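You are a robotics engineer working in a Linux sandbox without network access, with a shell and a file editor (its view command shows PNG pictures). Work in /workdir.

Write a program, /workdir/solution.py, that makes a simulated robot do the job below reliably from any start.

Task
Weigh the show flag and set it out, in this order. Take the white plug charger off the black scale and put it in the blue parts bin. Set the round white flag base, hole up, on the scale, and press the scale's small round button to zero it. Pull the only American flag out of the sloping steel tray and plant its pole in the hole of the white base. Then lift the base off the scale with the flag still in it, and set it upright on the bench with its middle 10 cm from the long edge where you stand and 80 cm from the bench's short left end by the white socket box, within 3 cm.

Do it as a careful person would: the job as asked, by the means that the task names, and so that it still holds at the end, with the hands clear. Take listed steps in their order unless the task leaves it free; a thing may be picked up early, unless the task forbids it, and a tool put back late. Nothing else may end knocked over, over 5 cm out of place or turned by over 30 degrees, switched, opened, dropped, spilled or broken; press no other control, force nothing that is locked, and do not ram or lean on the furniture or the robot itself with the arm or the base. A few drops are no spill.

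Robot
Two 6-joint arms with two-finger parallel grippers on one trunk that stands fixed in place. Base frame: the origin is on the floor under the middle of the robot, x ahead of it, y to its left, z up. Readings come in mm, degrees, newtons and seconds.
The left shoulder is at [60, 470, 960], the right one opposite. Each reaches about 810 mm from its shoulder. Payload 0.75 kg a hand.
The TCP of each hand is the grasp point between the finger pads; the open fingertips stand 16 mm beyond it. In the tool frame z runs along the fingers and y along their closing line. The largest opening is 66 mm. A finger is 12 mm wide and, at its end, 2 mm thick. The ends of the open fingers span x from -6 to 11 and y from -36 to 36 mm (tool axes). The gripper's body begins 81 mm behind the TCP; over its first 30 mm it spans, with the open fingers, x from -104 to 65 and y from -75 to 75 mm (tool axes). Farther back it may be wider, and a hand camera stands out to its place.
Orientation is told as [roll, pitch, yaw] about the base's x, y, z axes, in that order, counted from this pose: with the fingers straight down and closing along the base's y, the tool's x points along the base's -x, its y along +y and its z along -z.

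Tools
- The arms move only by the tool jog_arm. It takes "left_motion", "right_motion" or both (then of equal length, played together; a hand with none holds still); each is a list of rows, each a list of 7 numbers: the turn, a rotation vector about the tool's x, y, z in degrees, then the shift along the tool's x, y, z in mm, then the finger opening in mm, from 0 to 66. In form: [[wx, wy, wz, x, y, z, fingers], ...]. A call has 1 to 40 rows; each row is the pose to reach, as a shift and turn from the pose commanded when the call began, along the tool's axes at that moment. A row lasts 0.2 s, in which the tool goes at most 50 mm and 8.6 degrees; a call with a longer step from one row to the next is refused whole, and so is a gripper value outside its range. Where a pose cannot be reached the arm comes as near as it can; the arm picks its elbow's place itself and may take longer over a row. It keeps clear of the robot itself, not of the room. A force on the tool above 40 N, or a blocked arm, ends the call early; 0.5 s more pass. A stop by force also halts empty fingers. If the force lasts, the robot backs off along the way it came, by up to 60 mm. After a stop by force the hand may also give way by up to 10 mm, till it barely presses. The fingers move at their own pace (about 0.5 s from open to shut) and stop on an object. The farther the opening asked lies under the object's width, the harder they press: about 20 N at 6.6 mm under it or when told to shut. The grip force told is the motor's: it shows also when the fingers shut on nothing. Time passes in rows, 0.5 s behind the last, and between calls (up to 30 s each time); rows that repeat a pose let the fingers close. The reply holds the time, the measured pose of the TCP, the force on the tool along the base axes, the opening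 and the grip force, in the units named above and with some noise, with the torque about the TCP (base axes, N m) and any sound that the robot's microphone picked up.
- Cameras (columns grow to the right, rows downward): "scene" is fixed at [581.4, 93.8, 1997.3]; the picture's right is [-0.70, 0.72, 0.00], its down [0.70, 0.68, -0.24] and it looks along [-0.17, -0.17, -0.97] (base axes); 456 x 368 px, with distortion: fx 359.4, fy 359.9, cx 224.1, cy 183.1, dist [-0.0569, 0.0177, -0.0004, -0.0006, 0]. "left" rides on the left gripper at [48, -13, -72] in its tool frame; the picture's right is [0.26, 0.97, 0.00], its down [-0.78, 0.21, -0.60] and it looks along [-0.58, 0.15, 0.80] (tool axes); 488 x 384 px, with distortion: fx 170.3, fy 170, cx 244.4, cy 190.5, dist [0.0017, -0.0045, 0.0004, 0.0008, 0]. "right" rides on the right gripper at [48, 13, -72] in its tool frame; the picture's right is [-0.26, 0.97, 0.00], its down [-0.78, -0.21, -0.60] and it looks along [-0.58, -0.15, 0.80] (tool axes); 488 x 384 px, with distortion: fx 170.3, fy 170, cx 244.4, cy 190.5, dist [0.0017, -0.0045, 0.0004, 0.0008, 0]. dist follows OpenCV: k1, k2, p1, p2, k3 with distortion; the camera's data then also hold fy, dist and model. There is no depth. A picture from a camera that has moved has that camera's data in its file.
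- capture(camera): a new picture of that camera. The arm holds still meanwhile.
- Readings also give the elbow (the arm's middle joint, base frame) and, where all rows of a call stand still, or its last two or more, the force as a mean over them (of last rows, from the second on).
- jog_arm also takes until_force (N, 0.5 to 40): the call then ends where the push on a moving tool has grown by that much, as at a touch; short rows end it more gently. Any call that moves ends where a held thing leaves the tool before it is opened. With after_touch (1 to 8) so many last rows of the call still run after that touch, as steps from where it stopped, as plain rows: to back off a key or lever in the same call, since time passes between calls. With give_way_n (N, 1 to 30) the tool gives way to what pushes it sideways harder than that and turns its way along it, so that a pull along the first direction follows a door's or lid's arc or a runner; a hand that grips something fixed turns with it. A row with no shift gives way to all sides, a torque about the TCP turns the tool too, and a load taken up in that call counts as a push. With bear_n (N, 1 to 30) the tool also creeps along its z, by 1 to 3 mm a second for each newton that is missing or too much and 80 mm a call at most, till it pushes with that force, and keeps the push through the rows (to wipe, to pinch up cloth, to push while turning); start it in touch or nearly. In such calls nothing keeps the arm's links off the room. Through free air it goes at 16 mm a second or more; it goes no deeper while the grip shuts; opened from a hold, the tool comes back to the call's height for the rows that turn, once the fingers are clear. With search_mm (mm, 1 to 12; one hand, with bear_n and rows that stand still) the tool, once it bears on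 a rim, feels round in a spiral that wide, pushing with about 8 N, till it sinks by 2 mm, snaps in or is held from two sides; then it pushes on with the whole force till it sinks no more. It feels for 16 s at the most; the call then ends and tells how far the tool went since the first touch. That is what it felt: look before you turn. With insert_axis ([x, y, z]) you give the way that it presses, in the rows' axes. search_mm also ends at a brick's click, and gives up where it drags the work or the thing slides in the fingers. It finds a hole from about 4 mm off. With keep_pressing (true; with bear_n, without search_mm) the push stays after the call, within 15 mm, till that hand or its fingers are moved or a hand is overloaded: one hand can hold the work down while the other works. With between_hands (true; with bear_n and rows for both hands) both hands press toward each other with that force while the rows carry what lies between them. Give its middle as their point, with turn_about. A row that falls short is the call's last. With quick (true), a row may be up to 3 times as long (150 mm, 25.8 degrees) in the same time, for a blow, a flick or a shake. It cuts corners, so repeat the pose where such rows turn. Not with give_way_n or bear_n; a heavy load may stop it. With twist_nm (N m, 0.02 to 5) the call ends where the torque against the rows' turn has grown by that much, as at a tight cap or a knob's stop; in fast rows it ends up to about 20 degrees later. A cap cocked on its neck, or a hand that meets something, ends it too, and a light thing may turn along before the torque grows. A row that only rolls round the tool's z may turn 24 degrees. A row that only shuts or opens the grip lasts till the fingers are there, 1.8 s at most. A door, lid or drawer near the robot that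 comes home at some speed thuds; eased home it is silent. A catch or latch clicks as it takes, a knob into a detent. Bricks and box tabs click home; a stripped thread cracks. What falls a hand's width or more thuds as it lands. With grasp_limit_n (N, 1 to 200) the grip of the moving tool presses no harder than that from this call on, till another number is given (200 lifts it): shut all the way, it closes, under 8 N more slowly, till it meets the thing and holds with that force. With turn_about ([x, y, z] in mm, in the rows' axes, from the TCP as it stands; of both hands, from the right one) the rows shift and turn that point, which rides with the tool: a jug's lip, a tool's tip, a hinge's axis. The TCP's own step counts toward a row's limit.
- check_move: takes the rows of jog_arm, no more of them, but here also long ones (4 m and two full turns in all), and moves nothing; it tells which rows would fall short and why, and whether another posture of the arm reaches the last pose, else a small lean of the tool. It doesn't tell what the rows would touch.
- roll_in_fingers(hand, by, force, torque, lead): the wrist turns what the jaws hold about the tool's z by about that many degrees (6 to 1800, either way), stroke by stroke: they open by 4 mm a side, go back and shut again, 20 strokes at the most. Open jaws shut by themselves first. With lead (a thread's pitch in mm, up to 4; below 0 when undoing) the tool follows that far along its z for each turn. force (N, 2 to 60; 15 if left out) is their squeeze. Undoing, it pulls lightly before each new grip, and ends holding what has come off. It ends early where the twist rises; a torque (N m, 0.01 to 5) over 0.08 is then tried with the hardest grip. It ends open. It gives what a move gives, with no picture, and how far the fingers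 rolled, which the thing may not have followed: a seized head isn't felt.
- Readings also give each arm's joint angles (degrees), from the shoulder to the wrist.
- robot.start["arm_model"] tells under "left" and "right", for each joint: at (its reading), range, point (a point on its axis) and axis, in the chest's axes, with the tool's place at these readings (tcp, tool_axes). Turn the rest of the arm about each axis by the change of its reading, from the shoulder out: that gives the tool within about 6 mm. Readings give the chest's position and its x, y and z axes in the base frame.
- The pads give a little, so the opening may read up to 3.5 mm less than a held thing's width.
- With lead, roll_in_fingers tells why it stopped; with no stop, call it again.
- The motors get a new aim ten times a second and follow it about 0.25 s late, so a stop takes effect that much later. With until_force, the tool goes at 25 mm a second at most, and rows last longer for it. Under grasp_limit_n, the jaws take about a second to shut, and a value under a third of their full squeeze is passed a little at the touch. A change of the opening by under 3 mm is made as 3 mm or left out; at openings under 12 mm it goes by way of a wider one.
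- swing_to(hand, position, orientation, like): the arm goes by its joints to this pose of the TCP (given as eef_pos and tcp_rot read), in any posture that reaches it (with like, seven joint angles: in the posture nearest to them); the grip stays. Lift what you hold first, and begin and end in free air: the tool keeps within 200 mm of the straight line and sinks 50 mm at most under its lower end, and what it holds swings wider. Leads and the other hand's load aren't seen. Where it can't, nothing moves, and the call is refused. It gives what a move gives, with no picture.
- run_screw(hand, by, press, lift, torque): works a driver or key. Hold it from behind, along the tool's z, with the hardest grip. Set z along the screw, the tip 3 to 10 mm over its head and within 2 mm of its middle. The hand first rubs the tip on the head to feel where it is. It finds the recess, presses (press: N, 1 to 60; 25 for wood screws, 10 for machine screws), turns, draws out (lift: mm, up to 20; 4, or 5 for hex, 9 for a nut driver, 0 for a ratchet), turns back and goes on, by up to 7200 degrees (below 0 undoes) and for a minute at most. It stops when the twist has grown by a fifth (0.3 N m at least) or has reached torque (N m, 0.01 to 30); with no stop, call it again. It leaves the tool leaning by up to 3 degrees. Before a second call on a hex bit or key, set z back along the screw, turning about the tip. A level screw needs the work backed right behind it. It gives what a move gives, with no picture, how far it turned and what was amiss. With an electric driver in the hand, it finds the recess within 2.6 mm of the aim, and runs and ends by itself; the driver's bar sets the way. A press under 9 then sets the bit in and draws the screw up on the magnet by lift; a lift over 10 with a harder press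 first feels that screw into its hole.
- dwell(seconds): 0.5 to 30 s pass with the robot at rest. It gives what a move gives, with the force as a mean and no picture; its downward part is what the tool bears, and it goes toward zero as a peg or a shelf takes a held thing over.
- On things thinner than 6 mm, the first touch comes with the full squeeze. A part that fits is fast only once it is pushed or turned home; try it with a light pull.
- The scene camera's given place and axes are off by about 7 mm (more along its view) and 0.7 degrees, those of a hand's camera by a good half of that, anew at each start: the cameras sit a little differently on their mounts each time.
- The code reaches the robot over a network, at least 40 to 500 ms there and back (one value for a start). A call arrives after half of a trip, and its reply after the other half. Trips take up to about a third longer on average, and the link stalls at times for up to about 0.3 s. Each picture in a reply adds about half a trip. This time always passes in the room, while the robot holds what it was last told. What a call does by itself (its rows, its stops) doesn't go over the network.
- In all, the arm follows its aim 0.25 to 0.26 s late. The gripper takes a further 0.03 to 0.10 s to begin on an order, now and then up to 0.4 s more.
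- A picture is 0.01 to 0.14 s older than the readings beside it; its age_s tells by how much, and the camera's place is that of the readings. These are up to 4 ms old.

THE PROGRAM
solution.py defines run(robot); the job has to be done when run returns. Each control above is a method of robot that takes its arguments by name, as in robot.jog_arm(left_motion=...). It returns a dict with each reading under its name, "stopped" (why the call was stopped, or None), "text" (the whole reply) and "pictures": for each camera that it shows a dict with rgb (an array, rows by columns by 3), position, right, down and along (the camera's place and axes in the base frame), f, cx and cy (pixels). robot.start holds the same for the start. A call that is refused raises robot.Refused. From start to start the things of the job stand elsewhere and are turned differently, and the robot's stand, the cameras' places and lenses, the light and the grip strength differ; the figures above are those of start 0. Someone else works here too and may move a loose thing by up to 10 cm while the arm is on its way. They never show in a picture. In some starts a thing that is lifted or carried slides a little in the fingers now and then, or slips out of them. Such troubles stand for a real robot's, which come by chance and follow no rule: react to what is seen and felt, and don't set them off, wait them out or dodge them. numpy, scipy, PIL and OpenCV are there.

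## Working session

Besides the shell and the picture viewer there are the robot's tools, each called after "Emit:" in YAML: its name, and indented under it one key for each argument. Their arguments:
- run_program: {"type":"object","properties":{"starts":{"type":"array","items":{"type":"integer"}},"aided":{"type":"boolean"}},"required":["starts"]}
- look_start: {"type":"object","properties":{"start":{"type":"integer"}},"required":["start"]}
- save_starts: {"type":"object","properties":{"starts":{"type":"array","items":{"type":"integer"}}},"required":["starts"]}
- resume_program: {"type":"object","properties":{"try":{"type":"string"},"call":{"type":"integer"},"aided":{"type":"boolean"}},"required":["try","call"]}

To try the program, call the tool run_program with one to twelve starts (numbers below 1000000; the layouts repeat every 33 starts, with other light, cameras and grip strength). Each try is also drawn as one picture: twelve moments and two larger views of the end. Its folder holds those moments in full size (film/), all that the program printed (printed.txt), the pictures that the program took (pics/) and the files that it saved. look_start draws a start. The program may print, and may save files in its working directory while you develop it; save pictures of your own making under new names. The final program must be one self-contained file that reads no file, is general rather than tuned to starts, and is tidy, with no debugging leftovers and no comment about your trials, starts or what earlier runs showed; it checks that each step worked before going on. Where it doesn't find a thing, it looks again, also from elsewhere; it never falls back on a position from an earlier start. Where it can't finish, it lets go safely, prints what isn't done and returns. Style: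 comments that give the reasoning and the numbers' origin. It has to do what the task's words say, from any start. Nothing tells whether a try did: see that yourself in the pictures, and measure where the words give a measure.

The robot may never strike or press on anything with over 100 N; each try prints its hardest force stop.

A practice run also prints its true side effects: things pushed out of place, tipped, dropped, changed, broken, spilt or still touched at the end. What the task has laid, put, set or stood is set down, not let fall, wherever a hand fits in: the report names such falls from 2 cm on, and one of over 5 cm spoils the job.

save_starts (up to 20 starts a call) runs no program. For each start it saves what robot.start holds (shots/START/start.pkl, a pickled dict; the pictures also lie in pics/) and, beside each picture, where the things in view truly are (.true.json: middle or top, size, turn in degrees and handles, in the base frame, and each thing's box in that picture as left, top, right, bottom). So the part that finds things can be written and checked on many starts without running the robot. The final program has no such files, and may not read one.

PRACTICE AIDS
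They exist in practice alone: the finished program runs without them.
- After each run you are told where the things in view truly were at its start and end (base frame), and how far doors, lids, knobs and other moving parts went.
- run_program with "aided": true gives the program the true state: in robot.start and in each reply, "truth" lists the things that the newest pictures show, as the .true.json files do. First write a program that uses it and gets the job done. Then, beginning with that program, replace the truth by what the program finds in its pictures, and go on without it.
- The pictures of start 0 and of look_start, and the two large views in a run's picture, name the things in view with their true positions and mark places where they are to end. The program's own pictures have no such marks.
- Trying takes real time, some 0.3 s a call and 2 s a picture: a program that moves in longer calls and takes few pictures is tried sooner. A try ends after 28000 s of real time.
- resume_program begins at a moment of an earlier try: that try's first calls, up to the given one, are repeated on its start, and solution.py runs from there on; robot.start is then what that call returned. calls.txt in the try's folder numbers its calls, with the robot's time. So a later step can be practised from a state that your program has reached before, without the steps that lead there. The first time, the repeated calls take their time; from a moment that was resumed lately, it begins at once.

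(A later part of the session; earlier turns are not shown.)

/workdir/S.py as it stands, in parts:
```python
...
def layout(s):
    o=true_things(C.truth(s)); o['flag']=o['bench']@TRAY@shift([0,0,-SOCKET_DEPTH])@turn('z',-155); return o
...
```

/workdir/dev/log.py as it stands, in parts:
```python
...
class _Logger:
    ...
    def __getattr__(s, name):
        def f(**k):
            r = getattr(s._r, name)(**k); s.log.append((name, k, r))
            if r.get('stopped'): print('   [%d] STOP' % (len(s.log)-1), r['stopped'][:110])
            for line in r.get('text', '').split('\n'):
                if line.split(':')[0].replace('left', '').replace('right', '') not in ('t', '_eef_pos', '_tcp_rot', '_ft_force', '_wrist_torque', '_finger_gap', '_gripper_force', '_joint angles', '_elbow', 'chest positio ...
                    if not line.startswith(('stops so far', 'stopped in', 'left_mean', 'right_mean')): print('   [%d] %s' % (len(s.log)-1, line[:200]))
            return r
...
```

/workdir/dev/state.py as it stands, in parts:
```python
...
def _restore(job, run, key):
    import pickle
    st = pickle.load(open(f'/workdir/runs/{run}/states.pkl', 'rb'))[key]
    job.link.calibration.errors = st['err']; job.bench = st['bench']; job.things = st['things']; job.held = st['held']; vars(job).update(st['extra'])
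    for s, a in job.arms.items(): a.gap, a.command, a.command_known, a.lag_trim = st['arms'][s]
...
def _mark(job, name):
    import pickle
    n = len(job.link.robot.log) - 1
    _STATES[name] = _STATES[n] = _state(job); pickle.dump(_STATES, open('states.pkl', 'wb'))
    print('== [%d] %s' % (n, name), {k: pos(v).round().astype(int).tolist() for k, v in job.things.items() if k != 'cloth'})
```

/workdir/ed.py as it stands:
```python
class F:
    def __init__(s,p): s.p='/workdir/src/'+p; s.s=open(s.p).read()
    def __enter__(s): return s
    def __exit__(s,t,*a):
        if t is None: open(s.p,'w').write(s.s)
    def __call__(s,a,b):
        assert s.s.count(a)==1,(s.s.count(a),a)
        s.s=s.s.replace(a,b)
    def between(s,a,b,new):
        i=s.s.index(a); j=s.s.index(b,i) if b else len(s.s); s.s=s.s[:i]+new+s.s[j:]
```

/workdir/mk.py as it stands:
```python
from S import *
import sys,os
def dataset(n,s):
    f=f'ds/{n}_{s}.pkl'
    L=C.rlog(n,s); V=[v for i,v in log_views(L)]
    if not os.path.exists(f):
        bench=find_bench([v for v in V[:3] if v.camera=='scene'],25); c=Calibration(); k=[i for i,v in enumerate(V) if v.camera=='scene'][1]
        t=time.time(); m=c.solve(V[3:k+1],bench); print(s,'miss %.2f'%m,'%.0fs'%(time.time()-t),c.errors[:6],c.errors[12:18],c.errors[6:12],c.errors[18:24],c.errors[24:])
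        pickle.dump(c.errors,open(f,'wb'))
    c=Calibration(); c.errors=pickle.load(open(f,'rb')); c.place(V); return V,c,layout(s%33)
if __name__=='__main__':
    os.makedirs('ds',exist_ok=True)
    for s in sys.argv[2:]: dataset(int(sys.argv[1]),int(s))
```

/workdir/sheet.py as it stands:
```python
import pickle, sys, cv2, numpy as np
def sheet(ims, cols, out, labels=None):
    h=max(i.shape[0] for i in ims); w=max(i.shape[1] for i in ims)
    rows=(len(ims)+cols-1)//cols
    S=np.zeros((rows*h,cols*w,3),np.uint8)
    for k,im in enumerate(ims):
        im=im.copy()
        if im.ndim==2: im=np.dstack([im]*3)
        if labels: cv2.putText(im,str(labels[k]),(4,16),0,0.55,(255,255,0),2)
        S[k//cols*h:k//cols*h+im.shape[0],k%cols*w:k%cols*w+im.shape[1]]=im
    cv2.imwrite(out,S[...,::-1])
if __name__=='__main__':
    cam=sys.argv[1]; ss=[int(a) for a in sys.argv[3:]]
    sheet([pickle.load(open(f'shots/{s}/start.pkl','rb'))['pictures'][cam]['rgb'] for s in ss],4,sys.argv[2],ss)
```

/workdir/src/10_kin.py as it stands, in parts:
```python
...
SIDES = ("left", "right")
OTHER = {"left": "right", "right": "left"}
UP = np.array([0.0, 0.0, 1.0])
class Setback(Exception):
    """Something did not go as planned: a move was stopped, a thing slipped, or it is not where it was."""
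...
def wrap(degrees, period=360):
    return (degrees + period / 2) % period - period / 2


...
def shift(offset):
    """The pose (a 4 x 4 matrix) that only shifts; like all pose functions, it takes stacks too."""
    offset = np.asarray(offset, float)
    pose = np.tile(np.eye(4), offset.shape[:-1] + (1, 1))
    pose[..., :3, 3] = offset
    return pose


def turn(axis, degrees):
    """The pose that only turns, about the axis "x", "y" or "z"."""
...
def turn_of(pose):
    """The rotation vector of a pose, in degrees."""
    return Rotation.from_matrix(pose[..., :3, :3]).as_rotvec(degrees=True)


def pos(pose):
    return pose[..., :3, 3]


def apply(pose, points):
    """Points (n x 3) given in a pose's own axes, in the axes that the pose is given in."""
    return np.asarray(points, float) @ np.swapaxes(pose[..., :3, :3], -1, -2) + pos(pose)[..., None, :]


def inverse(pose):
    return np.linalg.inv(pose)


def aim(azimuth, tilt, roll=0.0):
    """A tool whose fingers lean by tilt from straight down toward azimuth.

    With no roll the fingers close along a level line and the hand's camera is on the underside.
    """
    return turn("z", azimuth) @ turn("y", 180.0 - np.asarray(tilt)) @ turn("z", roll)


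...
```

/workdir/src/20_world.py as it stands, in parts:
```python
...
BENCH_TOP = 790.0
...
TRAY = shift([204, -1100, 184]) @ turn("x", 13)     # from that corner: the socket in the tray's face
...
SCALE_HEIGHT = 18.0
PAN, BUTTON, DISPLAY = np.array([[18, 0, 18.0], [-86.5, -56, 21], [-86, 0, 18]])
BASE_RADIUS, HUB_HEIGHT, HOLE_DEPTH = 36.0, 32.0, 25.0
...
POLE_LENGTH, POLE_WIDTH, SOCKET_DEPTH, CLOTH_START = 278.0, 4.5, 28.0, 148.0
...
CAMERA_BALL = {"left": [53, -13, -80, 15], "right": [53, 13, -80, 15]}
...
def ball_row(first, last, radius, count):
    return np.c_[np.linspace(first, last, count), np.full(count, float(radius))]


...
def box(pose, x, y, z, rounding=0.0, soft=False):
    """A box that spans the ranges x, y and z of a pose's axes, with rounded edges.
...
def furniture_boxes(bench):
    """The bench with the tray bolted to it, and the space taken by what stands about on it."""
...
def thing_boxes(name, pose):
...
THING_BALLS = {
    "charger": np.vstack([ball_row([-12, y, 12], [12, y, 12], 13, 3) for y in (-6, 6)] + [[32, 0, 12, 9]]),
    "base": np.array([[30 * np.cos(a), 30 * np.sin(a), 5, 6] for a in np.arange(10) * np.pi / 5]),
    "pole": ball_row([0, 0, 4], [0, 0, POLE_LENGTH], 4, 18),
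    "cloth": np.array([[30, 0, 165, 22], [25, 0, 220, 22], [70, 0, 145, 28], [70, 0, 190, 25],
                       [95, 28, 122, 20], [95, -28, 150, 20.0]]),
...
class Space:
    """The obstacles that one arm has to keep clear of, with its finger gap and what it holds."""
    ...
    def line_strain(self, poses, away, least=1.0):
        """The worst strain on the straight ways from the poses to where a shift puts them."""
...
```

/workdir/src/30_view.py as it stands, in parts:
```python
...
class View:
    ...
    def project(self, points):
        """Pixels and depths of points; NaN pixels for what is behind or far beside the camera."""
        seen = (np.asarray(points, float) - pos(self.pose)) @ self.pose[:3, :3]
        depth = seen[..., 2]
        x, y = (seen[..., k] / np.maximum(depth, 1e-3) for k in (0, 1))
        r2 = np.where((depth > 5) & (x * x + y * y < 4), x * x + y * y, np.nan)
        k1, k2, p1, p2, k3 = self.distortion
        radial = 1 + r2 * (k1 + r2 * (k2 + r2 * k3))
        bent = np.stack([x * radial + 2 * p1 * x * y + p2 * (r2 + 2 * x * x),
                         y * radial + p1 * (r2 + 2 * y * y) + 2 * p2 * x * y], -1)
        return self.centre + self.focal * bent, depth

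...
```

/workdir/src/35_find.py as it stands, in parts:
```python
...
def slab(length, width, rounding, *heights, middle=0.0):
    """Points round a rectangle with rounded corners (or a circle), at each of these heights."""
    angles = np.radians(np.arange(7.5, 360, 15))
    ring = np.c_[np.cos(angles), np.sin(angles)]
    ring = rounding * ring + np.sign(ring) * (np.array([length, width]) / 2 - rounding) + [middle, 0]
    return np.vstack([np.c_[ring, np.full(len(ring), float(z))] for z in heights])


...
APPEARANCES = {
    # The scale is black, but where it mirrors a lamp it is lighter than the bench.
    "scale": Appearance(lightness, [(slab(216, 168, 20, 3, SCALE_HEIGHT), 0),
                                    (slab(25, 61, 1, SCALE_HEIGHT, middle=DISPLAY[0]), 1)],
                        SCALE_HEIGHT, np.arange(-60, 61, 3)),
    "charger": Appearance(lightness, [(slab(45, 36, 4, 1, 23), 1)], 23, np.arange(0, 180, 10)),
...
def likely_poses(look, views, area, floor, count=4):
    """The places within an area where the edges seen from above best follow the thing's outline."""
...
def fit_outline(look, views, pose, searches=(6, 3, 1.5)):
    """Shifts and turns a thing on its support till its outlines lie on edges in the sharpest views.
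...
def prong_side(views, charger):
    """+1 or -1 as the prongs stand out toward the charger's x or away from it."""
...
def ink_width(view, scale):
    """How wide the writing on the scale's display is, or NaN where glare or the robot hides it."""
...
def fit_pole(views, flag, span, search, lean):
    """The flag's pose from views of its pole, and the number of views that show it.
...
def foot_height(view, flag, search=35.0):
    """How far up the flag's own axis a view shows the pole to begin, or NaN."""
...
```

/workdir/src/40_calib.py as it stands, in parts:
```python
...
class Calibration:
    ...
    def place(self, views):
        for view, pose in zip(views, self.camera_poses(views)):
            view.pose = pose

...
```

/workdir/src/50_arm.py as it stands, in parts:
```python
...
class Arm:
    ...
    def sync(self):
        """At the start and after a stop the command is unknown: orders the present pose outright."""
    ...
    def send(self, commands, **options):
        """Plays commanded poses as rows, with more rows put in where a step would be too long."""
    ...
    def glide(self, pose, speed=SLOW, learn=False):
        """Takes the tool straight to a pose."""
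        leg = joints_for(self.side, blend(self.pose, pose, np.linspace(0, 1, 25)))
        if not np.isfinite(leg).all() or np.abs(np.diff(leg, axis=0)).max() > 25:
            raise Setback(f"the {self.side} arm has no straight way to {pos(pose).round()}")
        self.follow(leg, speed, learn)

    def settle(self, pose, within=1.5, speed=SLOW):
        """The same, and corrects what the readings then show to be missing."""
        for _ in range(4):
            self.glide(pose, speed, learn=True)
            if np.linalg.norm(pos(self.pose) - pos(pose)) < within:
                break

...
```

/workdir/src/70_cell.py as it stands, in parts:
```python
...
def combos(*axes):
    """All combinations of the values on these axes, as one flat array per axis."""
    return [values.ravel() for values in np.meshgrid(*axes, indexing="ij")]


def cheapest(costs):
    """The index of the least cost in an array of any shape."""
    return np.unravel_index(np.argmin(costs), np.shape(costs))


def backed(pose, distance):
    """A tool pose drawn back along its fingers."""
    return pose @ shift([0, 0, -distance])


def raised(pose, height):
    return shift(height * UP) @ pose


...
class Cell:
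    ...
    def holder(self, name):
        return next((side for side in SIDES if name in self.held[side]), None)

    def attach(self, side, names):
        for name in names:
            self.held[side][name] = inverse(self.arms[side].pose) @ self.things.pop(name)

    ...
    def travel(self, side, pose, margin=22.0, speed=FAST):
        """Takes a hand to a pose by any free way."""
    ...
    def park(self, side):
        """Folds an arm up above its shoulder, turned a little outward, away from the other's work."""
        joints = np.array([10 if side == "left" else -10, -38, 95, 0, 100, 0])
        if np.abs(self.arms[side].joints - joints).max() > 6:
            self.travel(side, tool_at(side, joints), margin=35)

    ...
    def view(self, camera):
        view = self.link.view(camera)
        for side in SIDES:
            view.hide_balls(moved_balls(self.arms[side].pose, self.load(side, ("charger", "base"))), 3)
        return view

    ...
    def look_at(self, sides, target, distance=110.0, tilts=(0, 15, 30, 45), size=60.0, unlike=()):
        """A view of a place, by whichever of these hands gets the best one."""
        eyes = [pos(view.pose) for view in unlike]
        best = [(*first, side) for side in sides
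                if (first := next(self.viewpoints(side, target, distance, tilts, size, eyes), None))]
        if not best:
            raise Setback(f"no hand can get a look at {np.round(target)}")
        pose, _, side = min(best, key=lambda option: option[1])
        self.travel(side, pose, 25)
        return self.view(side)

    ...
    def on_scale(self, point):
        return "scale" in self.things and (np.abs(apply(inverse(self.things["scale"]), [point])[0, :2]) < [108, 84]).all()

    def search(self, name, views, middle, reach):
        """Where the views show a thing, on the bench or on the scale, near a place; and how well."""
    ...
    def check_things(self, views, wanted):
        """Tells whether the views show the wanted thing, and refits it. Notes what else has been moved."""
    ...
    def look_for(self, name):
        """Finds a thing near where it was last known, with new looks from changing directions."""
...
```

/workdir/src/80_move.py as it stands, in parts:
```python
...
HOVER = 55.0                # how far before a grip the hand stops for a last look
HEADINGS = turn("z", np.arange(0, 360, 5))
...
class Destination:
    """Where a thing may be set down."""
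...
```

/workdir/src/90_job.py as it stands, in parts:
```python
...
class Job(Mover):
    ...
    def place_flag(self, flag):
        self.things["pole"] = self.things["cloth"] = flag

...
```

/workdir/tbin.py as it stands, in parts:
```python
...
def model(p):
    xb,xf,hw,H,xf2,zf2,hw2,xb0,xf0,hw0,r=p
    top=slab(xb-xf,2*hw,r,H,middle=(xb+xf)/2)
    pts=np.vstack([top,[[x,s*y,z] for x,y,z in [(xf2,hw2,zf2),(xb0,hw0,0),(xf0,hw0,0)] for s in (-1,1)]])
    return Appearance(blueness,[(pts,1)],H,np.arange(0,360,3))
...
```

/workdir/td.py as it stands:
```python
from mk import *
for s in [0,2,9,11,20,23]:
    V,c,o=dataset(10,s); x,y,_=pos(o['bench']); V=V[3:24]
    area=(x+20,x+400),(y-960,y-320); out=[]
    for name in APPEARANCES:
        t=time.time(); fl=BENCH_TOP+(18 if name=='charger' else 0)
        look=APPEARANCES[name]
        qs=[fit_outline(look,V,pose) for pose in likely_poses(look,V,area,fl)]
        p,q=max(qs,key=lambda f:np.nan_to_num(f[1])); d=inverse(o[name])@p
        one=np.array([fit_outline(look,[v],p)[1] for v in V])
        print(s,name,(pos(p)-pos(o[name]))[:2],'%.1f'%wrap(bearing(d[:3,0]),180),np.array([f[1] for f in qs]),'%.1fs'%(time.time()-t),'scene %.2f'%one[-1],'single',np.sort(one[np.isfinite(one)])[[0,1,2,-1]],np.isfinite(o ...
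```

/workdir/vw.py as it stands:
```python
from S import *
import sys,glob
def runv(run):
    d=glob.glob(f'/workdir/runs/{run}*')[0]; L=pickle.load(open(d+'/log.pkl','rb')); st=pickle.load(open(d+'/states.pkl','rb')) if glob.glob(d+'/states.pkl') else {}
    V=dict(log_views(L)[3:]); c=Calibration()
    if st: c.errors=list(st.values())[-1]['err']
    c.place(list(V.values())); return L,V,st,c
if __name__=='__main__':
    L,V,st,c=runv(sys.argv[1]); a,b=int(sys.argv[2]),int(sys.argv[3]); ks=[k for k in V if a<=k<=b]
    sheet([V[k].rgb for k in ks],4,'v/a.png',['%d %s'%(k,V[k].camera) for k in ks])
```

```bash
cd /workdir && export OMP_NUM_THREADS=1 && python - <<'E'
from ed import F
with F('35_find.py') as r:
    r('''        # The two prongs are 12.7 apart, as on any American plug.
''','''        # The two light prongs are 19 apart, as on any European plug.
''')
    r('(-12, -6.3, 0, 6.3, 12)','(-16, -9.5, 0, 9.5, 16)')
with F('20_world.py') as r:
    r('box(pose, (23, 40), (-8, 8), (8, 16))','box(pose, (23, 40), (-12, 12), (9, 15))')
    r('[[32, 0, 12, 9]]','[[34, -8, 12, 6], [34, 8, 12, 6]]')
E
cat > tshape.py <<'E'
from mk import *
D=[]
for s in [0,2,9,11,20,23]:
    V,c,o=dataset(10,s); V=V[3:24]; D.append((V,o))
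def tune(name,model,p):
    p=np.array(p,float); E=[(V,fit_outline(model(p),V,o[name],(14,6,3,1.5))[0]) for V,o in D]
    def score(p): return np.mean([fit_outline(model(p),vs,b,(3,1.5))[1] for vs,b in E])
    best=score(p); print(name,round(best,3),p)
    for step in (2,1,1,.5):
        for k in range(len(p)):
            for sg in (1,-1):
                while True:
                    q=p.copy(); q[k]+=sg*step; s=score(q)
                    if s>best+3e-3: best,p=s,q
                    else: break
    print(name,round(best,3),p,[round(fit_outline(model(p),vs,b,(3,1.5))[1],2) for vs,b in E],flush=True)
A=APPEARANCES
tune('scale',lambda p:replace(A['scale'],parts=[(np.vstack([slab(p[0],p[1],p[2],p[3]),slab(p[0]-p[4],p[1]-p[4],p[2],p[5])]),0),A['scale'].parts[1]]),[216,168,20,18,0,3])
tune('base',lambda p:replace(A['base'],parts=[(np.vstack([slab(p[0],p[0],p[0]/2,p[1]),slab(p[2],p[2],p[2]/2,p[3])]),1)]),[72,0,72,5])
tune('charger',lambda p:replace(A['charger'],parts=[(slab(*p),1)]),[45,36,4,1,23])
for V,o in D:
    p=fit_outline(A['charger'],V,o['charger'],(14,6,3,1.5))[0]; print(prong_side(V,p),[prong_side([v],p) for v in V if np.isfinite(fit_outline(A['charger'],[v],p)[1])])
E
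python tshape.py
```

```text
scale 0.561 [216. 168.  20.  18.   0.   3.]
scale 0.641 [217. 167.  20.  18.  -6.   3.] [np.float64(0.58), np.float64(0.66), np.float64(0.65), np.float64(0.59), np.float64(0.67), np.float64(0.69)]
base 0.779 [72.  0. 72.  5.]
base 0.876 [58.   2.  71.   4.5] [np.float64(0.91), np.float64(0.88), np.float64(0.74), np.float64(0.88), np.float64(0.93), np.float64(0.9)]
charger 0.713 [45. 36.  4.  1. 23.]
charger 0.859 [42. 36.  5.  3. 23.] [np.float64(0.71), np.float64(0.81), np.float64(0.89), np.float64(0.95), np.float64(0.93), np.float64(0.87)]
1 [-1, -1, -1, 1, 1, -1, -1, -1, 1, -1, -1, 1]
1 [1, 1, -1, -1, -1, 1, 1, -1, -1, 1, 1, -1, 1, 1, 1]
1 [-1, 1, 1, -1, 1, -1, 1, 1, 1, 1, 1, -1, 1]
1 [1, 1, -1, 1, 1, -1, 1, 1, 1, 1, 1, -1, -1]
1 [-1, 1, -1, -1, -1, -1, -1, 1, 1, -1, 1, 1, -1, 1, 1, 1]
1 [1, -1, -1, 1, 1, 1, 1, 1, 1, 1, 1, 1, 1]
```

```bash
cd /workdir && export OMP_NUM_THREADS=1 && python - <<'E'
from ed import F
with F('35_find.py') as r:
    r.between('def prong_side','def trim_bench','')
    r('(slab(216, 168, 20, 3, SCALE_HEIGHT), 0)','(np.vstack([slab(222, 172, 20, 3), slab(217, 167, 20, SCALE_HEIGHT)]), 0)')
    r('slab(45, 36, 4, 1, 23)','slab(42, 36, 5, 3, 23)')
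    r('[(slab(72, 72, 36, 0, 5), 1)], 5,','[(slab(71, 71, 35.5, 4.5), 1)], 4.5,')
with F('20_world.py') as r:
    r('''        return [box(pose, (-23, 23), (-18, 18), (0, 24)), box(pose, (23, 40), (-12, 12), (9, 15))]''',
      '''        return [box(pose, (-22, 22), (-18, 18), (0, 24)), box(pose, (-39, 39), (-12, 12), (9, 15))]''')
    r('''CHARGER_SIZE = np.array([45.0, 36.0, 24.0])         # its body; the prongs add 17 along x
BIN_SIZE = np.array([150.0, 100.0, 65.0])
''','''CHARGER_WIDTH = 36.0        # its prongs show poorly, so room is left for them at both ends of its x
''')
    r('''    "charger": np.vstack([ball_row([-12, y, 12], [12, y, 12], 13, 3) for y in (-6, 6)] + [[34, -8, 12, 6], [34, 8, 12, 6]]),''',
      '''    "charger": np.array([[x, y, 12, radius] for y in (-6, 6)
                         for x, radius in ((-33, 6), (-11, 13), (0, 13), (11, 13), (33, 6))], float),''')
    r('box(pose, (-108, 108), (-84, 84), (0, SCALE_HEIGHT))','box(pose, (-110, 110), (-85, 85), (0, SCALE_HEIGHT))')
with F('70_cell.py') as r:
    r('''GOOD_FIT = 0.45     # a thing's own outline fits for more than this share, chance clutter for about 0.3
''','''# The share of an outline that lies on edges is 0.6 to 0.9 for the thing itself, and for chance
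# clutter mostly under 0.3.
GOOD_FIT, POOR_FIT = 0.5, 0.3
''')
    r.between('    def search(','    def look_for','''    def search(self, name, views, middle, reach):
        """Looks for a thing near a place, on the bench or on the scale; tells whether it was found."""
        look, area = APPEARANCES[name], middle[:2, None] + np.outer(np.broadcast_to(reach, 2), [-1, 1])
        floors = (0.0, SCALE_HEIGHT) if name in THING_BALLS else (0.0,)
        fits = [fit_outline(look, views, pose) for floor in floors
                for pose in likely_poses(look, views, area, BENCH_TOP + floor)
                if len(floors) == 1 or self.on_scale(pos(pose)) == (floor > 0)]
        fits = [(pose, share) for pose, share in fits if share >= GOOD_FIT]
        if fits:
            self.things[name] = max(fits, key=lambda fit: fit[1])[0]
        return bool(fits)

    def refit(self, name, views):
        """Tells whether the views show a thing where it was last known, and if so refines its pose."""
        pose, share = fit_outline(APPEARANCES[name], views, self.things[name])
        if share >= GOOD_FIT:
            self.things[name] = pose
        return share >= GOOD_FIT

    def watch(self):
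        """Someone may move things at any time: looks for those that the scene camera misses at their place."""
        scene = self.view("scene")
        for name in [name for name in APPEARANCES if name in self.things]:
            if fit_outline(APPEARANCES[name], [scene], self.things[name])[1] < POOR_FIT:
                self.look_for(name)

''')
    r.between('    def look_for',None,'''    def look_for(self, name):
        """Finds a thing within 130 mm of where it was last known, with new looks from changing directions."""
        sides = [side for side in SIDES if "pole" not in self.held[side]]       # a flag must not be swung about
        views = []
        for distance in (110, 110, 200, 300):
            views.append(self.look_at(sides, pos(self.things[name]), distance, size=90, unlike=views))
            if self.refit(name, views[-1:]) or len(views) > 1 and self.search(name, views, pos(self.things[name]), 130):
                return
        raise Setback(f"the {name} is not to be seen")

    def make_sure(self, side, name):
        """With a hand poised at a thing, refines the thing's pose; a setback if it has been moved."""
        arm, planned = self.arms[side], self.things[name]
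        poised = arm.pose
        views = [self.view(side)]
        if not self.refit(name, views) and not self.refit(name, [self.view("scene")]):
            self.look_for(name)         # glare or the hand itself may only have hidden it
        change = inverse(planned) @ self.things[name]
        if np.linalg.norm(pos(change)) > 10 or np.linalg.norm(turn_of(change)) > 10:
            raise Setback(f"the {name} has been moved")
        if not self.held[OTHER[side]]:
            self.park(OTHER[side])
        if np.linalg.norm(pos(arm.pose) - pos(poised)) > 5:
            self.travel(side, poised)
        return self.things[name] @ inverse(planned)


''')
with F('80_move.py') as r:
    r('CHARGER_SIZE[1], 46','CHARGER_WIDTH, 46')
    r.between('        planned = self.things[name] @ guise','        arm.settle(backed(tool, 25), 2)','''        tool = self.things[name] @ guise
        self.travel(side, backed(tool, HOVER))
        tool = self.make_sure(side, name) @ tool
''')
    r.between('''            planned = self.things[support]''','''        arm.settle(raised(tool, 12), 2)''','''            tool = self.make_sure(side, support) @ tool
''')
with F('90_job.py') as r:
    r.between('''            pose, share = self.search(''','''        self.place_flag(self.bench''','''            if not self.search(name, self.views[-21:], middle, [220, 360]):
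                self.things = {}
                raise Setback(f"the {name} is not to be seen")
''')
    r('''17 + 0.4 * abs(tip)]) @ turn("z", yaw) @ turn("y", tip)
        return Destination(poses @ shift([-8.5, 0, 0]), abs(tip) / 20, 68)''','''20 + 0.4 * abs(tip)]) @ turn("z", yaw) @ turn("y", tip)
        return Destination(poses, abs(tip) / 20, 65)''')
    r('combos([-25, -10, 10, 25], np.arange(0, 360, 15)','combos([-22, -10, 0, 10, 22], np.arange(0, 360, 15)')
    r('''        if not self.check_things([self.view(side)], "base"):''','''        if not self.refit("base", [self.view(side)]):''')
E
cat feas.py; python td.py | awk '{print}' | cut -c1-150
```

```text
from S import *
import sys
def grid(*axes): return [a.ravel() for a in np.meshgrid(*axes,indexing='ij')]
def boxes(o,without=()):
    B=furniture_boxes(o['bench'])
    for n in ('scale','charger','bin','base'):
        if n in o and n not in without: B+=thing_boxes(n,o[n])
    for n in ('pole','cloth'):
        if n not in without: B+=thing_boxes(n,o['flag'])
    return B
def site(o,side,name,gap,poses,grips,lift,without):
    sp=Space(side,gap,boxes(o,without)); T=poses[:,None]@grips
    s=sp.line_strain(T,-50*T[...,:3,2]); ok=np.isfinite(s)
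    s[ok]=np.maximum(s[ok],sp.line_strain(T[ok],lift*UP))
    return s
for s in range(33):
    t0=time.time(); o=layout(s); out=[]
    az,tilt,roll=grid([0,180],[0,12,24,35,45,55],[0,180]); G=shift([0,0,14])@aim(az,tilt,roll)@shift([0,0,-4])
    mis,al=grid([0,-10,10,-20,20,-30,30],[-6,0,6])
    src=o['charger']@shift(np.c_[al,0*al,0*al])@turn('z',mis)
    x,y,yaw,tip=grid([-25,-10,10,25],[0],np.arange(0,360,15),[-20,0,20])
    tg=o['bin']@shift(np.c_[x,y,12+abs(tip)*.4])@turn('z',yaw)@turn('y',tip)
    for side in SIDES:
        A=site(o,side,'charger',60,src,G,25,['charger'])+(mis[:,None]/15)**2+abs(al[:,None])/30; a=A.min(0); b=(site(o,side,'charger',44,tg,G,70,['charger'])+abs(tip)[:,None]/20).min(0)
        k=np.argmin(a+b); out.append('%s chg %4.1f+%4.1f t%2d m%3d'%(side[0],a[k],b[k],tilt[k],mis[A[:,k].argmin()]) if np.isfinite(a+b).any() else '%s chg (%3.1f|%3.1f)         '%(side[0],a.min(),b.min()))
    del o['charger']
    tl=np.array([0,15,30,42,52,60]); G=shift([0,0,24])@aim(0*tl,tl)@shift([0,0,-8])
    Z=turn('z',np.arange(0,360,5)); pan=o['scale']@shift(PAN)
    for side in SIDES:
        a=site(o,side,'base',60,o['base']@Z,G,35,['base']).min(0); b=site(o,side,'base',50,pan@Z,G,30,['base']).min(0)
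        k=np.argmin(a+b); out.append('%s base %4.1f+%4.1f t%2d'%(side[0],a[k],b[k],tl[k]) if np.isfinite(a+b).any() else '%s base (%3.1f|%3.1f)    '%(side[0],a.min(),b.min()))
    # last
    G=shift([0,0,24])@aim(np.zeros(1),np.array([58.]))@shift([0,0,-8]); goal=o['bench']@shift(GOAL)
    for side in SIDES:
        a=site(o,side,'base',60,pan@Z,G,25,['base','pole','cloth']).min(); b=site(o,side,'base',50,goal@Z,G,40,['base','pole','cloth']).min()
        out.append('%s end %4.1f %4.1f'%(side[0],a,b))
    # plant
    tl=np.array([58,66,74]); G=shift([0,0,72])@aim(0*tl,tl)
    for side in SIDES:
        r=[site(o,side,'base',30,pan@shift([d,d*(1 if side=='right' else -1),0])@Z,G,35,['base','pole','cloth']).min() for d in (0,-22)]
        out.append('%s plant %4.1f %4.1f'%(side[0],*r))
    print('%2d'%s,'|'.join(out),'%.0fs'%(time.time()-t0))
0 scale [-5.55  3.53] 0.1 [0.59 0.66 0.08 0.13] 1.3s scene 0.62 single [0.   0.17 0.42 0.82] 16 Traceback (most recent call last):
  File "/workdir/td.py", line 11, in <module>
    print(s,name,(pos(p)-pos(o[name]))[:2],'%.1f'%wrap(bearing(d[:3,0]),180),np.array([f[1] for f in qs]),'%.1fs'%(time.time()-t),'scene %.2f'%one[-1],'single',np.sort(one[np.isfinite(one)])[[0,1,2,-1]],np.isfinite(one).sum(), prong_side(V,p)*np.sign(d[0,0]) if name=='charger' else '')
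                                                                                                                                                                                                                                   ^^^^^^^^^^
NameError: name 'prong_side' is not defined
```

```bash
cd /workdir && export OMP_NUM_THREADS=1 && python - <<'E'
from ed import F
with F('70_cell.py') as r:
    r('''        views = [self.view(side)]
        if not self.refit(name, views) and not self.refit(name, [self.view("scene")]):
''','''        if not self.refit(name, [self.view(side)]):
''')
E
cat > feas2.py <<'E'
from S import *
def boxes(o,without=()):
    B=furniture_boxes(o['bench'])
    for n in ('scale','bin','base'):
        if n in o and n not in without: B+=thing_boxes(n,o[n])
    for n in ('pole','cloth'):
        if n not in without: B+=thing_boxes(n,o['flag'])
    return B
def grips(h,t): return HEADINGS@backed(raised(aim(0,t),h),5)
for s in range(33):
    o=layout(s); o['flag']=o['bench']@TRAY@shift([0,0,-SOCKET_DEPTH])@turn('z',-151); out=[]
    for t in (55,60):
      for L in (55,80):
        for side in ['right']:
            sp=Space(side,36,boxes(o,['pole'])); T=o['flag']@grips(L,t)
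            a=np.maximum(sp.line_strain(T,-50*T[:,:3,2]),Space(side,4,boxes(o,['pole','cloth'])).line_strain(T,55*o['flag'][:3,2]))
            out.append('t%d L%d %4.1f az%4d'%(t,L,a.min(),wrap(5*a.argmin())))
    for side,L in (('right',55),('left',42)):
        r=[]
        for d in ((0,0),(-22,-22 if side=='right' else 22)):
            T=o['scale']@shift(PAN+[*d,7])@grips(L,55); sp=Space(side,30,boxes(o,['pole','cloth','base']))
            r.append(np.maximum(sp.line_strain(T,50*UP),sp.line_strain(T,-50*T[:,:3,2])).min())
        out.append('%s %4.1f %4.1f'%(side,*r))
    b=pos(o['scale']@shift(BUTTON)); az,tilt,roll=combos(np.arange(0,360,15),[0,15,30,45],[0,90,180,270]); T=shift(b+[0,0,4])@aim(az,tilt,roll)@shift([-1.5,0,-16])
    o['base']=o['scale']@shift(PAN)
    for side in SIDES:
        c=Space(side,0,boxes(o)).line_strain(T,45*UP)+tilt/15; k=c.argmin(); out.append('%s %4.1f t%2d'%(side[0],c[k],tilt[k]))
    print('%2d'%s,' | '.join(out))
E
python feas2.py
```

```text
 0 t55 L55  1.6 az  85 | t55 L80  0.9 az 120 | t60 L55  1.5 az  90 | t60 L80  0.7 az  90 | right  inf  inf | left  0.3  0.3 | l  0.7 t 0 | r  inf t 0
 1 t55 L55  1.1 az  65 | t55 L80  0.6 az  65 | t60 L55  1.3 az  70 | t60 L80  0.4 az  70 | right  0.4  0.3 | left  0.3  0.3 | l  1.1 t 0 | r  1.7 t15
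 2 t55 L55  1.2 az  70 | t55 L80  0.7 az  75 | t60 L55  1.4 az  75 | t60 L80  0.5 az  80 | right  0.4  0.3 | left  0.3  0.3 | l  0.7 t 0 | r  1.8 t15
 3 t55 L55  1.2 az  70 | t55 L80  0.7 az  75 | t60 L55  1.4 az  75 | t60 L80  0.5 az  80 | right  inf  inf | left  0.3  0.3 | l  0.6 t 0 | r  3.2 t30
 4 t55 L55  1.3 az  75 | t55 L80  0.7 az  80 | t60 L55  1.4 az  80 | t60 L80  0.5 az  85 | right  0.3  0.2 | left  0.3  0.3 | l  1.7 t15 | r  1.3 t 0
 5 t55 L55  1.2 az  70 | t55 L80  0.7 az  75 | t60 L55  1.4 az  75 | t60 L80  0.5 az  80 | right  inf  1.1 | left  0.3  0.3 | l  1.8 t15 | r  3.0 t30
 6 t55 L55  1.1 az  65 | t55 L80  0.6 az  65 | t60 L55  1.3 az  70 | t60 L80  0.4 az  70 | right  0.3  0.2 | left  0.3  0.3 | l  2.9 t30 | r  0.9 t 0
 7 t55 L55  1.1 az  65 | t55 L80  0.6 az  65 | t60 L55  1.3 az  70 | t60 L80  0.4 az  70 | right  0.3  0.3 | left  0.3  0.3 | l  1.1 t 0 | r  1.7 t15
 8 t55 L55  1.2 az  70 | t55 L80  0.7 az  75 | t60 L55  1.4 az  75 | t60 L80  0.5 az  80 | right  inf  0.6 | left  0.3  0.3 | l  1.7 t15 | r  2.9 t30
 9 t55 L55  1.0 az  60 | t55 L80  0.5 az  60 | t60 L55  1.2 az  65 | t60 L80  0.3 az  65 | right  0.2  0.2 | left  inf  inf | l  inf t 0 | r  0.6 t 0
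10 t55 L55  1.2 az  70 | t55 L80  0.7 az  75 | t60 L55  1.4 az  75 | t60 L80  0.5 az  80 | right  inf  inf | left  0.3  0.3 | l  1.9 t15 | r  3.2 t30
11 t55 L55  1.0 az  55 | t55 L80  0.4 az  55 | t60 L55  1.2 az  60 | t60 L80  0.3 az  60 | right  0.3  0.3 | left  inf  inf | l  inf t 0 | r  0.6 t 0
12 t55 L55  1.1 az  65 | t55 L80  0.6 az  65 | t60 L55  1.3 az  70 | t60 L80  0.4 az  70 | right  0.3  0.2 | left  0.3  0.3 | l  2.9 t30 | r  1.0 t 0
13 t55 L55  1.0 az  55 | t55 L80  0.4 az  55 | t60 L55  1.2 az  60 | t60 L80  0.3 az  60 | right  0.3  0.3 | left  inf  1.0 | l  inf t 0 | r  0.6 t 0
14 t55 L55  1.1 az  60 | t55 L80  0.5 az  60 | t60 L55  1.2 az  65 | t60 L80  0.4 az  65 | right  0.2  0.2 | left  0.3  0.3 | l  2.8 t30 | r  0.6 t 0
15 t55 L55  1.2 az  70 | t55 L80  0.6 az  75 | t60 L55  1.3 az  75 | t60 L80  0.4 az  75 | right  0.4  0.3 | left  0.3  0.3 | l  2.4 t15 | r  1.7 t15
16 t55 L55  1.2 az  70 | t55 L80  0.7 az  75 | t60 L55  1.4 az  75 | t60 L80  0.5 az  80 | right  inf  inf | left  0.3  0.3 | l  1.9 t15 | r  3.1 t30
17 t55 L55  1.3 az  75 | t55 L80  0.7 az  80 | t60 L55  1.4 az  80 | t60 L80  0.5 az  85 | right  inf  0.8 | left  0.4  0.3 | l  2.9 t30 | r  2.9 t30
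18 t55 L55  1.1 az  65 | t55 L80  0.6 az  65 | t60 L55  1.3 az  70 | t60 L80  0.4 az  70 | right  0.4  0.3 | left  0.4  0.3 | l  3.0 t30 | r  1.7 t15
19 t55 L55  1.2 az  70 | t55 L80  0.7 az  75 | t60 L55  1.4 az  75 | t60 L80  0.5 az  80 | right  1.0  0.5 | left  0.3  0.3 | l  0.6 t 0 | r  2.8 t30
20 t55 L55  1.6 az 115 | t55 L80  0.9 az 120 | t60 L55  1.6 az  90 | t60 L80  0.7 az  90 | right  inf  inf | left  0.3  0.3 | l  1.9 t15 | r  inf t 0
21 t55 L55  1.1 az  65 | t55 L80  0.6 az  65 | t60 L55  1.3 az  70 | t60 L80  0.4 az  70 | right  0.3  0.2 | left  0.3  0.3 | l  2.9 t30 | r  0.9 t 0
22 t55 L55  1.6 az 115 | t55 L80  0.9 az 120 | t60 L55  1.6 az  90 | t60 L80  0.7 az  90 | right  inf  0.7 | left  0.3  0.3 | l  0.6 t 0 | r  2.9 t30
23 t55 L55  1.1 az  60 | t55 L80  0.5 az  60 | t60 L55  1.2 az  65 | t60 L80  0.4 az  65 | right  0.2  0.2 | left  1.2  0.6 | l  4.6 t45 | r  0.6 t 0
24 t55 L55  1.1 az  65 | t55 L80  0.6 az  65 | t60 L55  1.3 az  70 | t60 L80  0.4 az  70 | right  0.3  0.2 | left  0.3  0.3 | l  2.9 t30 | r  1.1 t 0
25 t55 L55  1.1 az  65 | t55 L80  0.6 az  65 | t60 L55  1.3 az  70 | t60 L80  0.4 az  70 | right  0.3  0.2 | left  0.3  0.3 | l  2.9 t30 | r  1.0 t 0
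26 t55 L55  1.6 az 115 | t55 L80  0.9 az 120 | t60 L55  1.6 az  90 | t60 L80  0.7 az  90 | right  inf  inf | left  0.3  0.3 | l  0.6 t 0 | r  4.6 t45
27 t55 L55  1.3 az  75 | t55 L80  0.7 az  80 | t60 L55  1.4 az  80 | t60 L80  0.5 az  85 | right  inf  0.6 | left  0.3  0.3 | l  1.2 t 0 | r  2.8 t30
28 t55 L55  1.0 az  60 | t55 L80  0.5 az  60 | t60 L55  1.2 az  65 | t60 L80  0.3 az  65 | right  0.2  0.2 | left  inf  inf | l  inf t 0 | r  0.6 t 0
29 t55 L55  1.2 az  70 | t55 L80  0.6 az  75 | t60 L55  1.3 az  75 | t60 L80  0.4 az  75 | right  0.3  0.2 | left  0.4  0.3 | l  2.9 t30 | r  0.8 t 0
30 t55 L55  1.2 az  70 | t55 L80  0.6 az  75 | t60 L55  1.3 az  75 | t60 L80  0.4 az  75 | right  0.2  0.2 | left  0.4  0.3 | l  3.1 t30 | r  0.6 t 0
31 t55 L55  1.1 az  65 | t55 L80  0.6 az  65 | t60 L55  1.3 az  70 | t60 L80  0.4 az  70 | right  0.3  0.3 | left  0.3  0.3 | l  1.1 t 0 | r  1.7 t15
32 t55 L55  1.2 az  70 | t55 L80  0.7 az  75 | t60 L55  1.4 az  75 | t60 L80  0.5 az  80 | right  1.1  0.5 | left  0.3  0.3 | l  0.6 t 0 | r  2.8 t30
```

```bash
cd /workdir && export OMP_NUM_THREADS=1 && python - <<'E'
from ed import F
with F('50_arm.py') as r:
    r('''    def fingers(self''','''    def press(self, force, back, **options):
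        """Pushes straight down till it bears with a force, then rises by back. Tells how low the tool got."""
        self.sync()
        down = -UP @ self.command[:3, :3]
        try:
            self.send([self.command] * 12, bear_n=force, insert_axis=down.tolist(), **options)
            lowest = self.pose
            self.send([raised(self.command, back * k / 4) for k in range(1, 5)])
        finally:
            self.command_known = False      # the robot has shifted it to make the force
        return lowest

    def fingers(self''')
with F('70_cell.py') as r:
    r.between('def backed(','def pointing','')
with F('10_kin.py') as r:
    r('''def blend(''','''def backed(pose, distance):
    """A tool pose drawn back along its fingers."""
    return pose @ shift([0, 0, -distance])


def raised(pose, height):
    return shift(height * UP) @ pose


def blend(''')
with F('90_job.py') as r:
    r('''        tilts = np.array([58, 66, 74])
        tools = (spots[:, None] @ HEADINGS)[:, :, None] @ raised(aim(0 * tilts, tilts), 72)
        planting = [self.space(side, ("base", "pole", "cloth"), 30, True).line_strain(tools, 45 * UP).min((1, 2)) + extra
                    for side, extra in (("right", 0), ("left", 4))]
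''','''        planting = [self.planting_strain(side, spots[:, None] @ pole_grips(PLANT_GRIP)).min(1) + extra
                    for side, extra in (("right", 0), ("left", 4))]     # the left hand needs a handover
''')
    r('''def persist(''','''    def read_display(self, side):
        """The width of the writing on the scale's display, from other directions where glare hides it."""
        views = [self.view(side)]
        for _ in range(5):
            self.refit("scale", views[-1:])
            if np.isfinite(width := ink_width(views[-1], self.things["scale"])):
                return width
            views.append(self.look_at([side], pos(self.things["scale"] @ shift(DISPLAY)), 80, size=30, unlike=views))
        raise Setback("the scale's display cannot be read")

    def zero_scale(self):
        """Presses the button with shut fingers, as upright as the reach allows, and harder till it works."""
        azimuth, tilt, roll = combos(np.arange(0, 360, 15), [0, 15, 30, 45], [0, 90, 180, 270])
        tips = np.c_[1.5 + 5 * np.cos(np.radians(roll)) * (tilt > 0), 0 * tilt, 16 + 0 * tilt]      # the lowest corner
        tools = self.things["scale"] @ shift(BUTTON + 4 * UP) @ aim(azimuth, tilt, roll) @ shift(-tips)
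        costs = np.array([self.space(side, gap=0, planning=True).line_strain(tools, 45 * UP) + tilt / 15 for side in SIDES])
        if not np.isfinite(costs).any():
            raise Setback("no hand can reach the scale's button")
        side, best = cheapest(costs)
        side, tool = SIDES[side], tools[best]
        arm = self.arms[side]
        self.park(OTHER[side])
        arm.fingers(0)
        for force in (8, 16, 28):
            self.travel(side, raised(tool, 45))
            tool = self.make_sure(side, "scale") @ tool
            print('before', ink_width(self.view(side), self.things["scale"]), tilt[best], roll[best])
            arm.settle(tool, 1.5)
            low = arm.press(force, 45)
            print('pressed', force, pos(low) - pos(tool), self.link.robot.log[-2][2][side + '_ft_force'])
            width = self.read_display(side)
            print('width', width)
            if width < 35:
                return
        raise Setback("the scale does not go to zero")

    def planting_strain(self, side, tools):
        """How awkward it is to lower a pole into the base and to draw back; tools as if the base's axes were the flag's."""
        space, tools = self.space(side, ("base", "pole", "cloth"), POLE_OPENING, True), raised(tools, HUB_HEIGHT - HOLE_DEPTH)
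        return np.maximum(space.line_strain(tools, 55 * UP), space.line_strain(tools, -HOVER * tools[..., :3, 2]))

    def grip_pole(self, side, tool, others, span, search):
        """Closes a hand on the pole, aiming by its own view and by others from another direction."""
        arm, grip = self.arms[side], inverse(self.flag) @ tool
        arm.fingers(POLE_OPENING)
        self.travel(side, backed(tool, HOVER))
        flag, count = fit_pole(others + [self.view(side)], self.flag, span, search, 3)
        print('pole', count, pos(inverse(self.flag) @ flag), turn_of(inverse(self.flag) @ flag))
        if count < 2:
            raise Setback("the flag's pole is not to be seen")
        arm.settle(backed(flag @ grip, 25), 1.5)
        arm.settle(flag @ grip, 1)
        arm.fingers(0)
        print('gap', arm.width)
        return flag

    @property
    def flag(self):
        side = self.holder("pole")
        return self.arms[side].pose @ self.held[side]["pole"] if side else self.things["pole"]

    def pull_flag(self):
        direct = np.isfinite(self.planting_strain("right", self.things["base"] @ pole_grips(PLANT_GRIP))).any()
        tools = self.flag @ pole_grips(PLANT_GRIP if direct else PLANT_GRIP + 25)
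        space, axis = self.space("right", ("pole",), POLE_OPENING, True), self.flag[:3, 2]
        costs = np.maximum(space.line_strain(tools, -HOVER * tools[:, :3, 2]), space.line_strain(tools, 10 * axis))
        tool, arm = tools[np.argmin(costs)], self.arms["right"]
        self.park("left")
        eye = apply(backed(tool, HOVER), [CAMERA_BALL["right"][:3]])[0]
        sideways = self.look_at(["right"], apply(self.flag, [70 * UP])[0], 70, (45, 60, 75), 20, [eye])
        self.place_flag(self.grip_pole("right", tool, [sideways], (SOCKET_DEPTH + 6, 130), 15))
        self.view("right")
        self.attach("right", ("pole", "cloth"))
        arm.glide(shift(60 * self.flag[:3, 2]) @ arm.pose)
        v = self.view("right")
        print('gap', arm.width, 'foot', foot_height(v, self.flag))
        self.view("scene")


def persist(''')
    r('''class Job(''','''PLANT_GRIP = 55.0           # from the pole's foot: the lowest grip that clears the tray
POLE_OPENING = 30.0


def pole_grips(height):
    """Tool poses all round a pole. At this lean the hand clears the pole above, and its camera sees the foot."""
    return HEADINGS @ backed(raised(aim(0, 55), height), 5)


class Job(''')
with F('70_cell.py') as r:
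    r('''        eyes = [pos(view.pose) for view in unlike]
''','')
    r('size, eyes), None))]','size, unlike), None))]')
    r('size=90, unlike=views))','size=90, unlike=[v.eye for v in views]))')
with F('90_job.py') as r:
    r('size=30, unlike=views))','size=30, unlike=[v.eye for v in views]))')
with F('30_view.py') as r:
    r('''    def hide_balls(''','''    @property
    def eye(self):
        return pos(self.pose)

    def hide_balls(''')
E
sed -i 's/pos(view\.pose)/view.eye/g' src/3[05]_*.py src/40*.py; sed -i 's/ - pos(self\.pose)) @ self/ - self.eye) @ self/' src/30_view.py
cat > dev/t5.py <<'E'
def run(robot):
    job = Job(robot); _restore(job, '011_start1', 'survey')
    for step in (job.charger_to_bin, job.base_to_scale, job.zero_scale, job.pull_flag):
        persist(job, step, 2); _mark(job, step.__name__)
E
sed -i "s/'left_mean', 'right_mean'/'left_mean', 'right_mean'/" dev/log.py; grep -n "left_mean" dev/log.py | cut -c1-200; python build.py state t5 log; python -c "import solution"
```

```text
11:                    if not line.startswith(('stops so far', 'stopped in', 'left_mean', 'right_mean')): print('   [%d] %s' % (len(s.log)-1, line[:200]))
```

Emit:
resume_program:
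  try: "011_start1"
  call: 60
  aided: true

```text
start 1: the program ran to its end; ended at 345 s after 75 calls; force stops 0; side effects: flag is still touched; picture: runs/012_start1/film.png
truly, at the start (base frame, mm): plug charger middle [480.0, 86.0, 820.0], turned 90.0 degrees; parts bin middle [430.0, 216.0, 822.0], turned -90.0 degrees; flag desk stand middle [555.0, -126.0, 806.0], turned -102.0 degrees; kitchen scale pan top [508.0, 66.0, 808.0], turned -90.0 degrees; kitchen scale tare button middle [404.0, 11.0, 809.0], slid to -0.0 (shut 0.0, open 2.0); small american flag middle [539.0, -480.0, 1082.0], turned -57.0 degrees; white stand's hole top [555.0, -126.0, 797.0], turned -102.0 degrees; demo bench top [710.0, -40.0, 790.0], turned 90.0 degrees; degreaser spray trigger middle [397.0, 584.0, 1015.0], turned to -0.0 degrees (shut 0.0, open 20.0); degreaser spray middle [410.0, 550.0, 925.0], turned -70.0 degrees; sponge bowl middle [410.0, 375.0, 815.0], turned 90.0 degrees; flag cloth middle [500.0, -528.0, 1110.0], its own corners [[541.0, -486.0, 1093.0], [463.0, -561.0, 1035.0], [428.0, -497.0, 1094.0], [540.0, -510.0, 1191.0]], 41% lying open; display turntable plug middle [605.0, 579.0, 880.0], turned 0.0 degrees; bolt middle [430.0, 231.0, 803.0], turned 0.0 degrees
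truly, at the end (base frame, mm): plug charger middle [433.0, 218.0, 814.0], turned 90.0 degrees; parts bin middle [430.0, 216.0, 822.0], turned -90.0 degrees; flag desk stand middle [508.0, 72.0, 824.0], turned -61.0 degrees; kitchen scale pan top [508.0, 66.0, 808.0], turned -90.0 degrees; kitchen scale tare button middle [404.0, 11.0, 809.0], slid to -0.0 (shut 0.0, open 2.0); small american flag middle [540.0, -494.0, 1138.0], turned -56.0 degrees; white stand's hole top [508.0, 72.0, 815.0], turned -61.0 degrees; demo bench top [710.0, -40.0, 790.0], turned 90.0 degrees; flag cloth middle [502.0, -541.0, 1167.0], its own corners [[542.0, -500.0, 1149.0], [465.0, -574.0, 1091.0], [429.0, -511.0, 1151.0], [541.0, -524.0, 1248.0]], 40% lying open; locating pin middle [557.0, -554.0, 968.0], turned 90.0 degrees; folded cleaning cloth middle [750.0, -470.0, 800.0], turned 90.0 degrees; degreaser spray middle [410.0, 550.0, 925.0], turned -70.0 degrees; flag desk stand middle [770.0, -250.0, 806.0], turned 90.0 degrees
truly, parts that move: kitchen scale tare button slides from 0 (shut) to 2 (open) mm: -0 at the start, -0 to 2 on the way, -0 at the end; degreaser spray trigger turns from 0 (shut) to 20 (open) degrees: -0 at the start, -0 to -0 on the way, -0 at the end; turntable plate turns from 0 (shut) to 360 (open) degrees: 0.3 at the start, 0.3 to 0.3 on the way, 0.3 at the end
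== [18] charger_to_bin {'scale': [491, 63, 790], 'base': [555, -129, 790], 'bin': [432, 215, 790], 'pole': [538, -449, 947]}
== [44] base_to_scale {'scale': [491, 65, 790], 'bin': [432, 215, 790], 'pole': [538, -449, 947], 'base': [509, 68, 809]}
before nan 0 180
   [54] heard: click
pressed 8 [ 0.17 -0.9  -7.04] [6.3, -7.4, 11.8]
width 28.5
== [59] zero_scale {'scale': [491, 63, 790], 'bin': [432, 215, 790], 'pole': [538, -449, 947], 'base': [509, 68, 809]}
pole 2 [1.79 1.16 0.  ] [-0.11  0.63  0.  ]
gap 3.3
gap 3.3 foot -1.474241463425674
== [75] pull_flag {'scale': [491, 63, 790], 'bin': [432, 215, 790], 'base': [509, 68, 809]}
calls 75 pics 18 cpu 3
```

```bash
cd /workdir && export OMP_NUM_THREADS=1 && python vw.py 012_start1 18 80 && cat runs/012_start1/calls.txt | tail -8 | cut -c1-150
```

```text
128 337.6 s jog_arm
129 338.6 s jog_arm
130 340.3 s jog_arm
131 341.3 s jog_arm
132 341.4 s capture
133 344.8 s jog_arm
134 344.9 s capture
135 345.0 s capture
```

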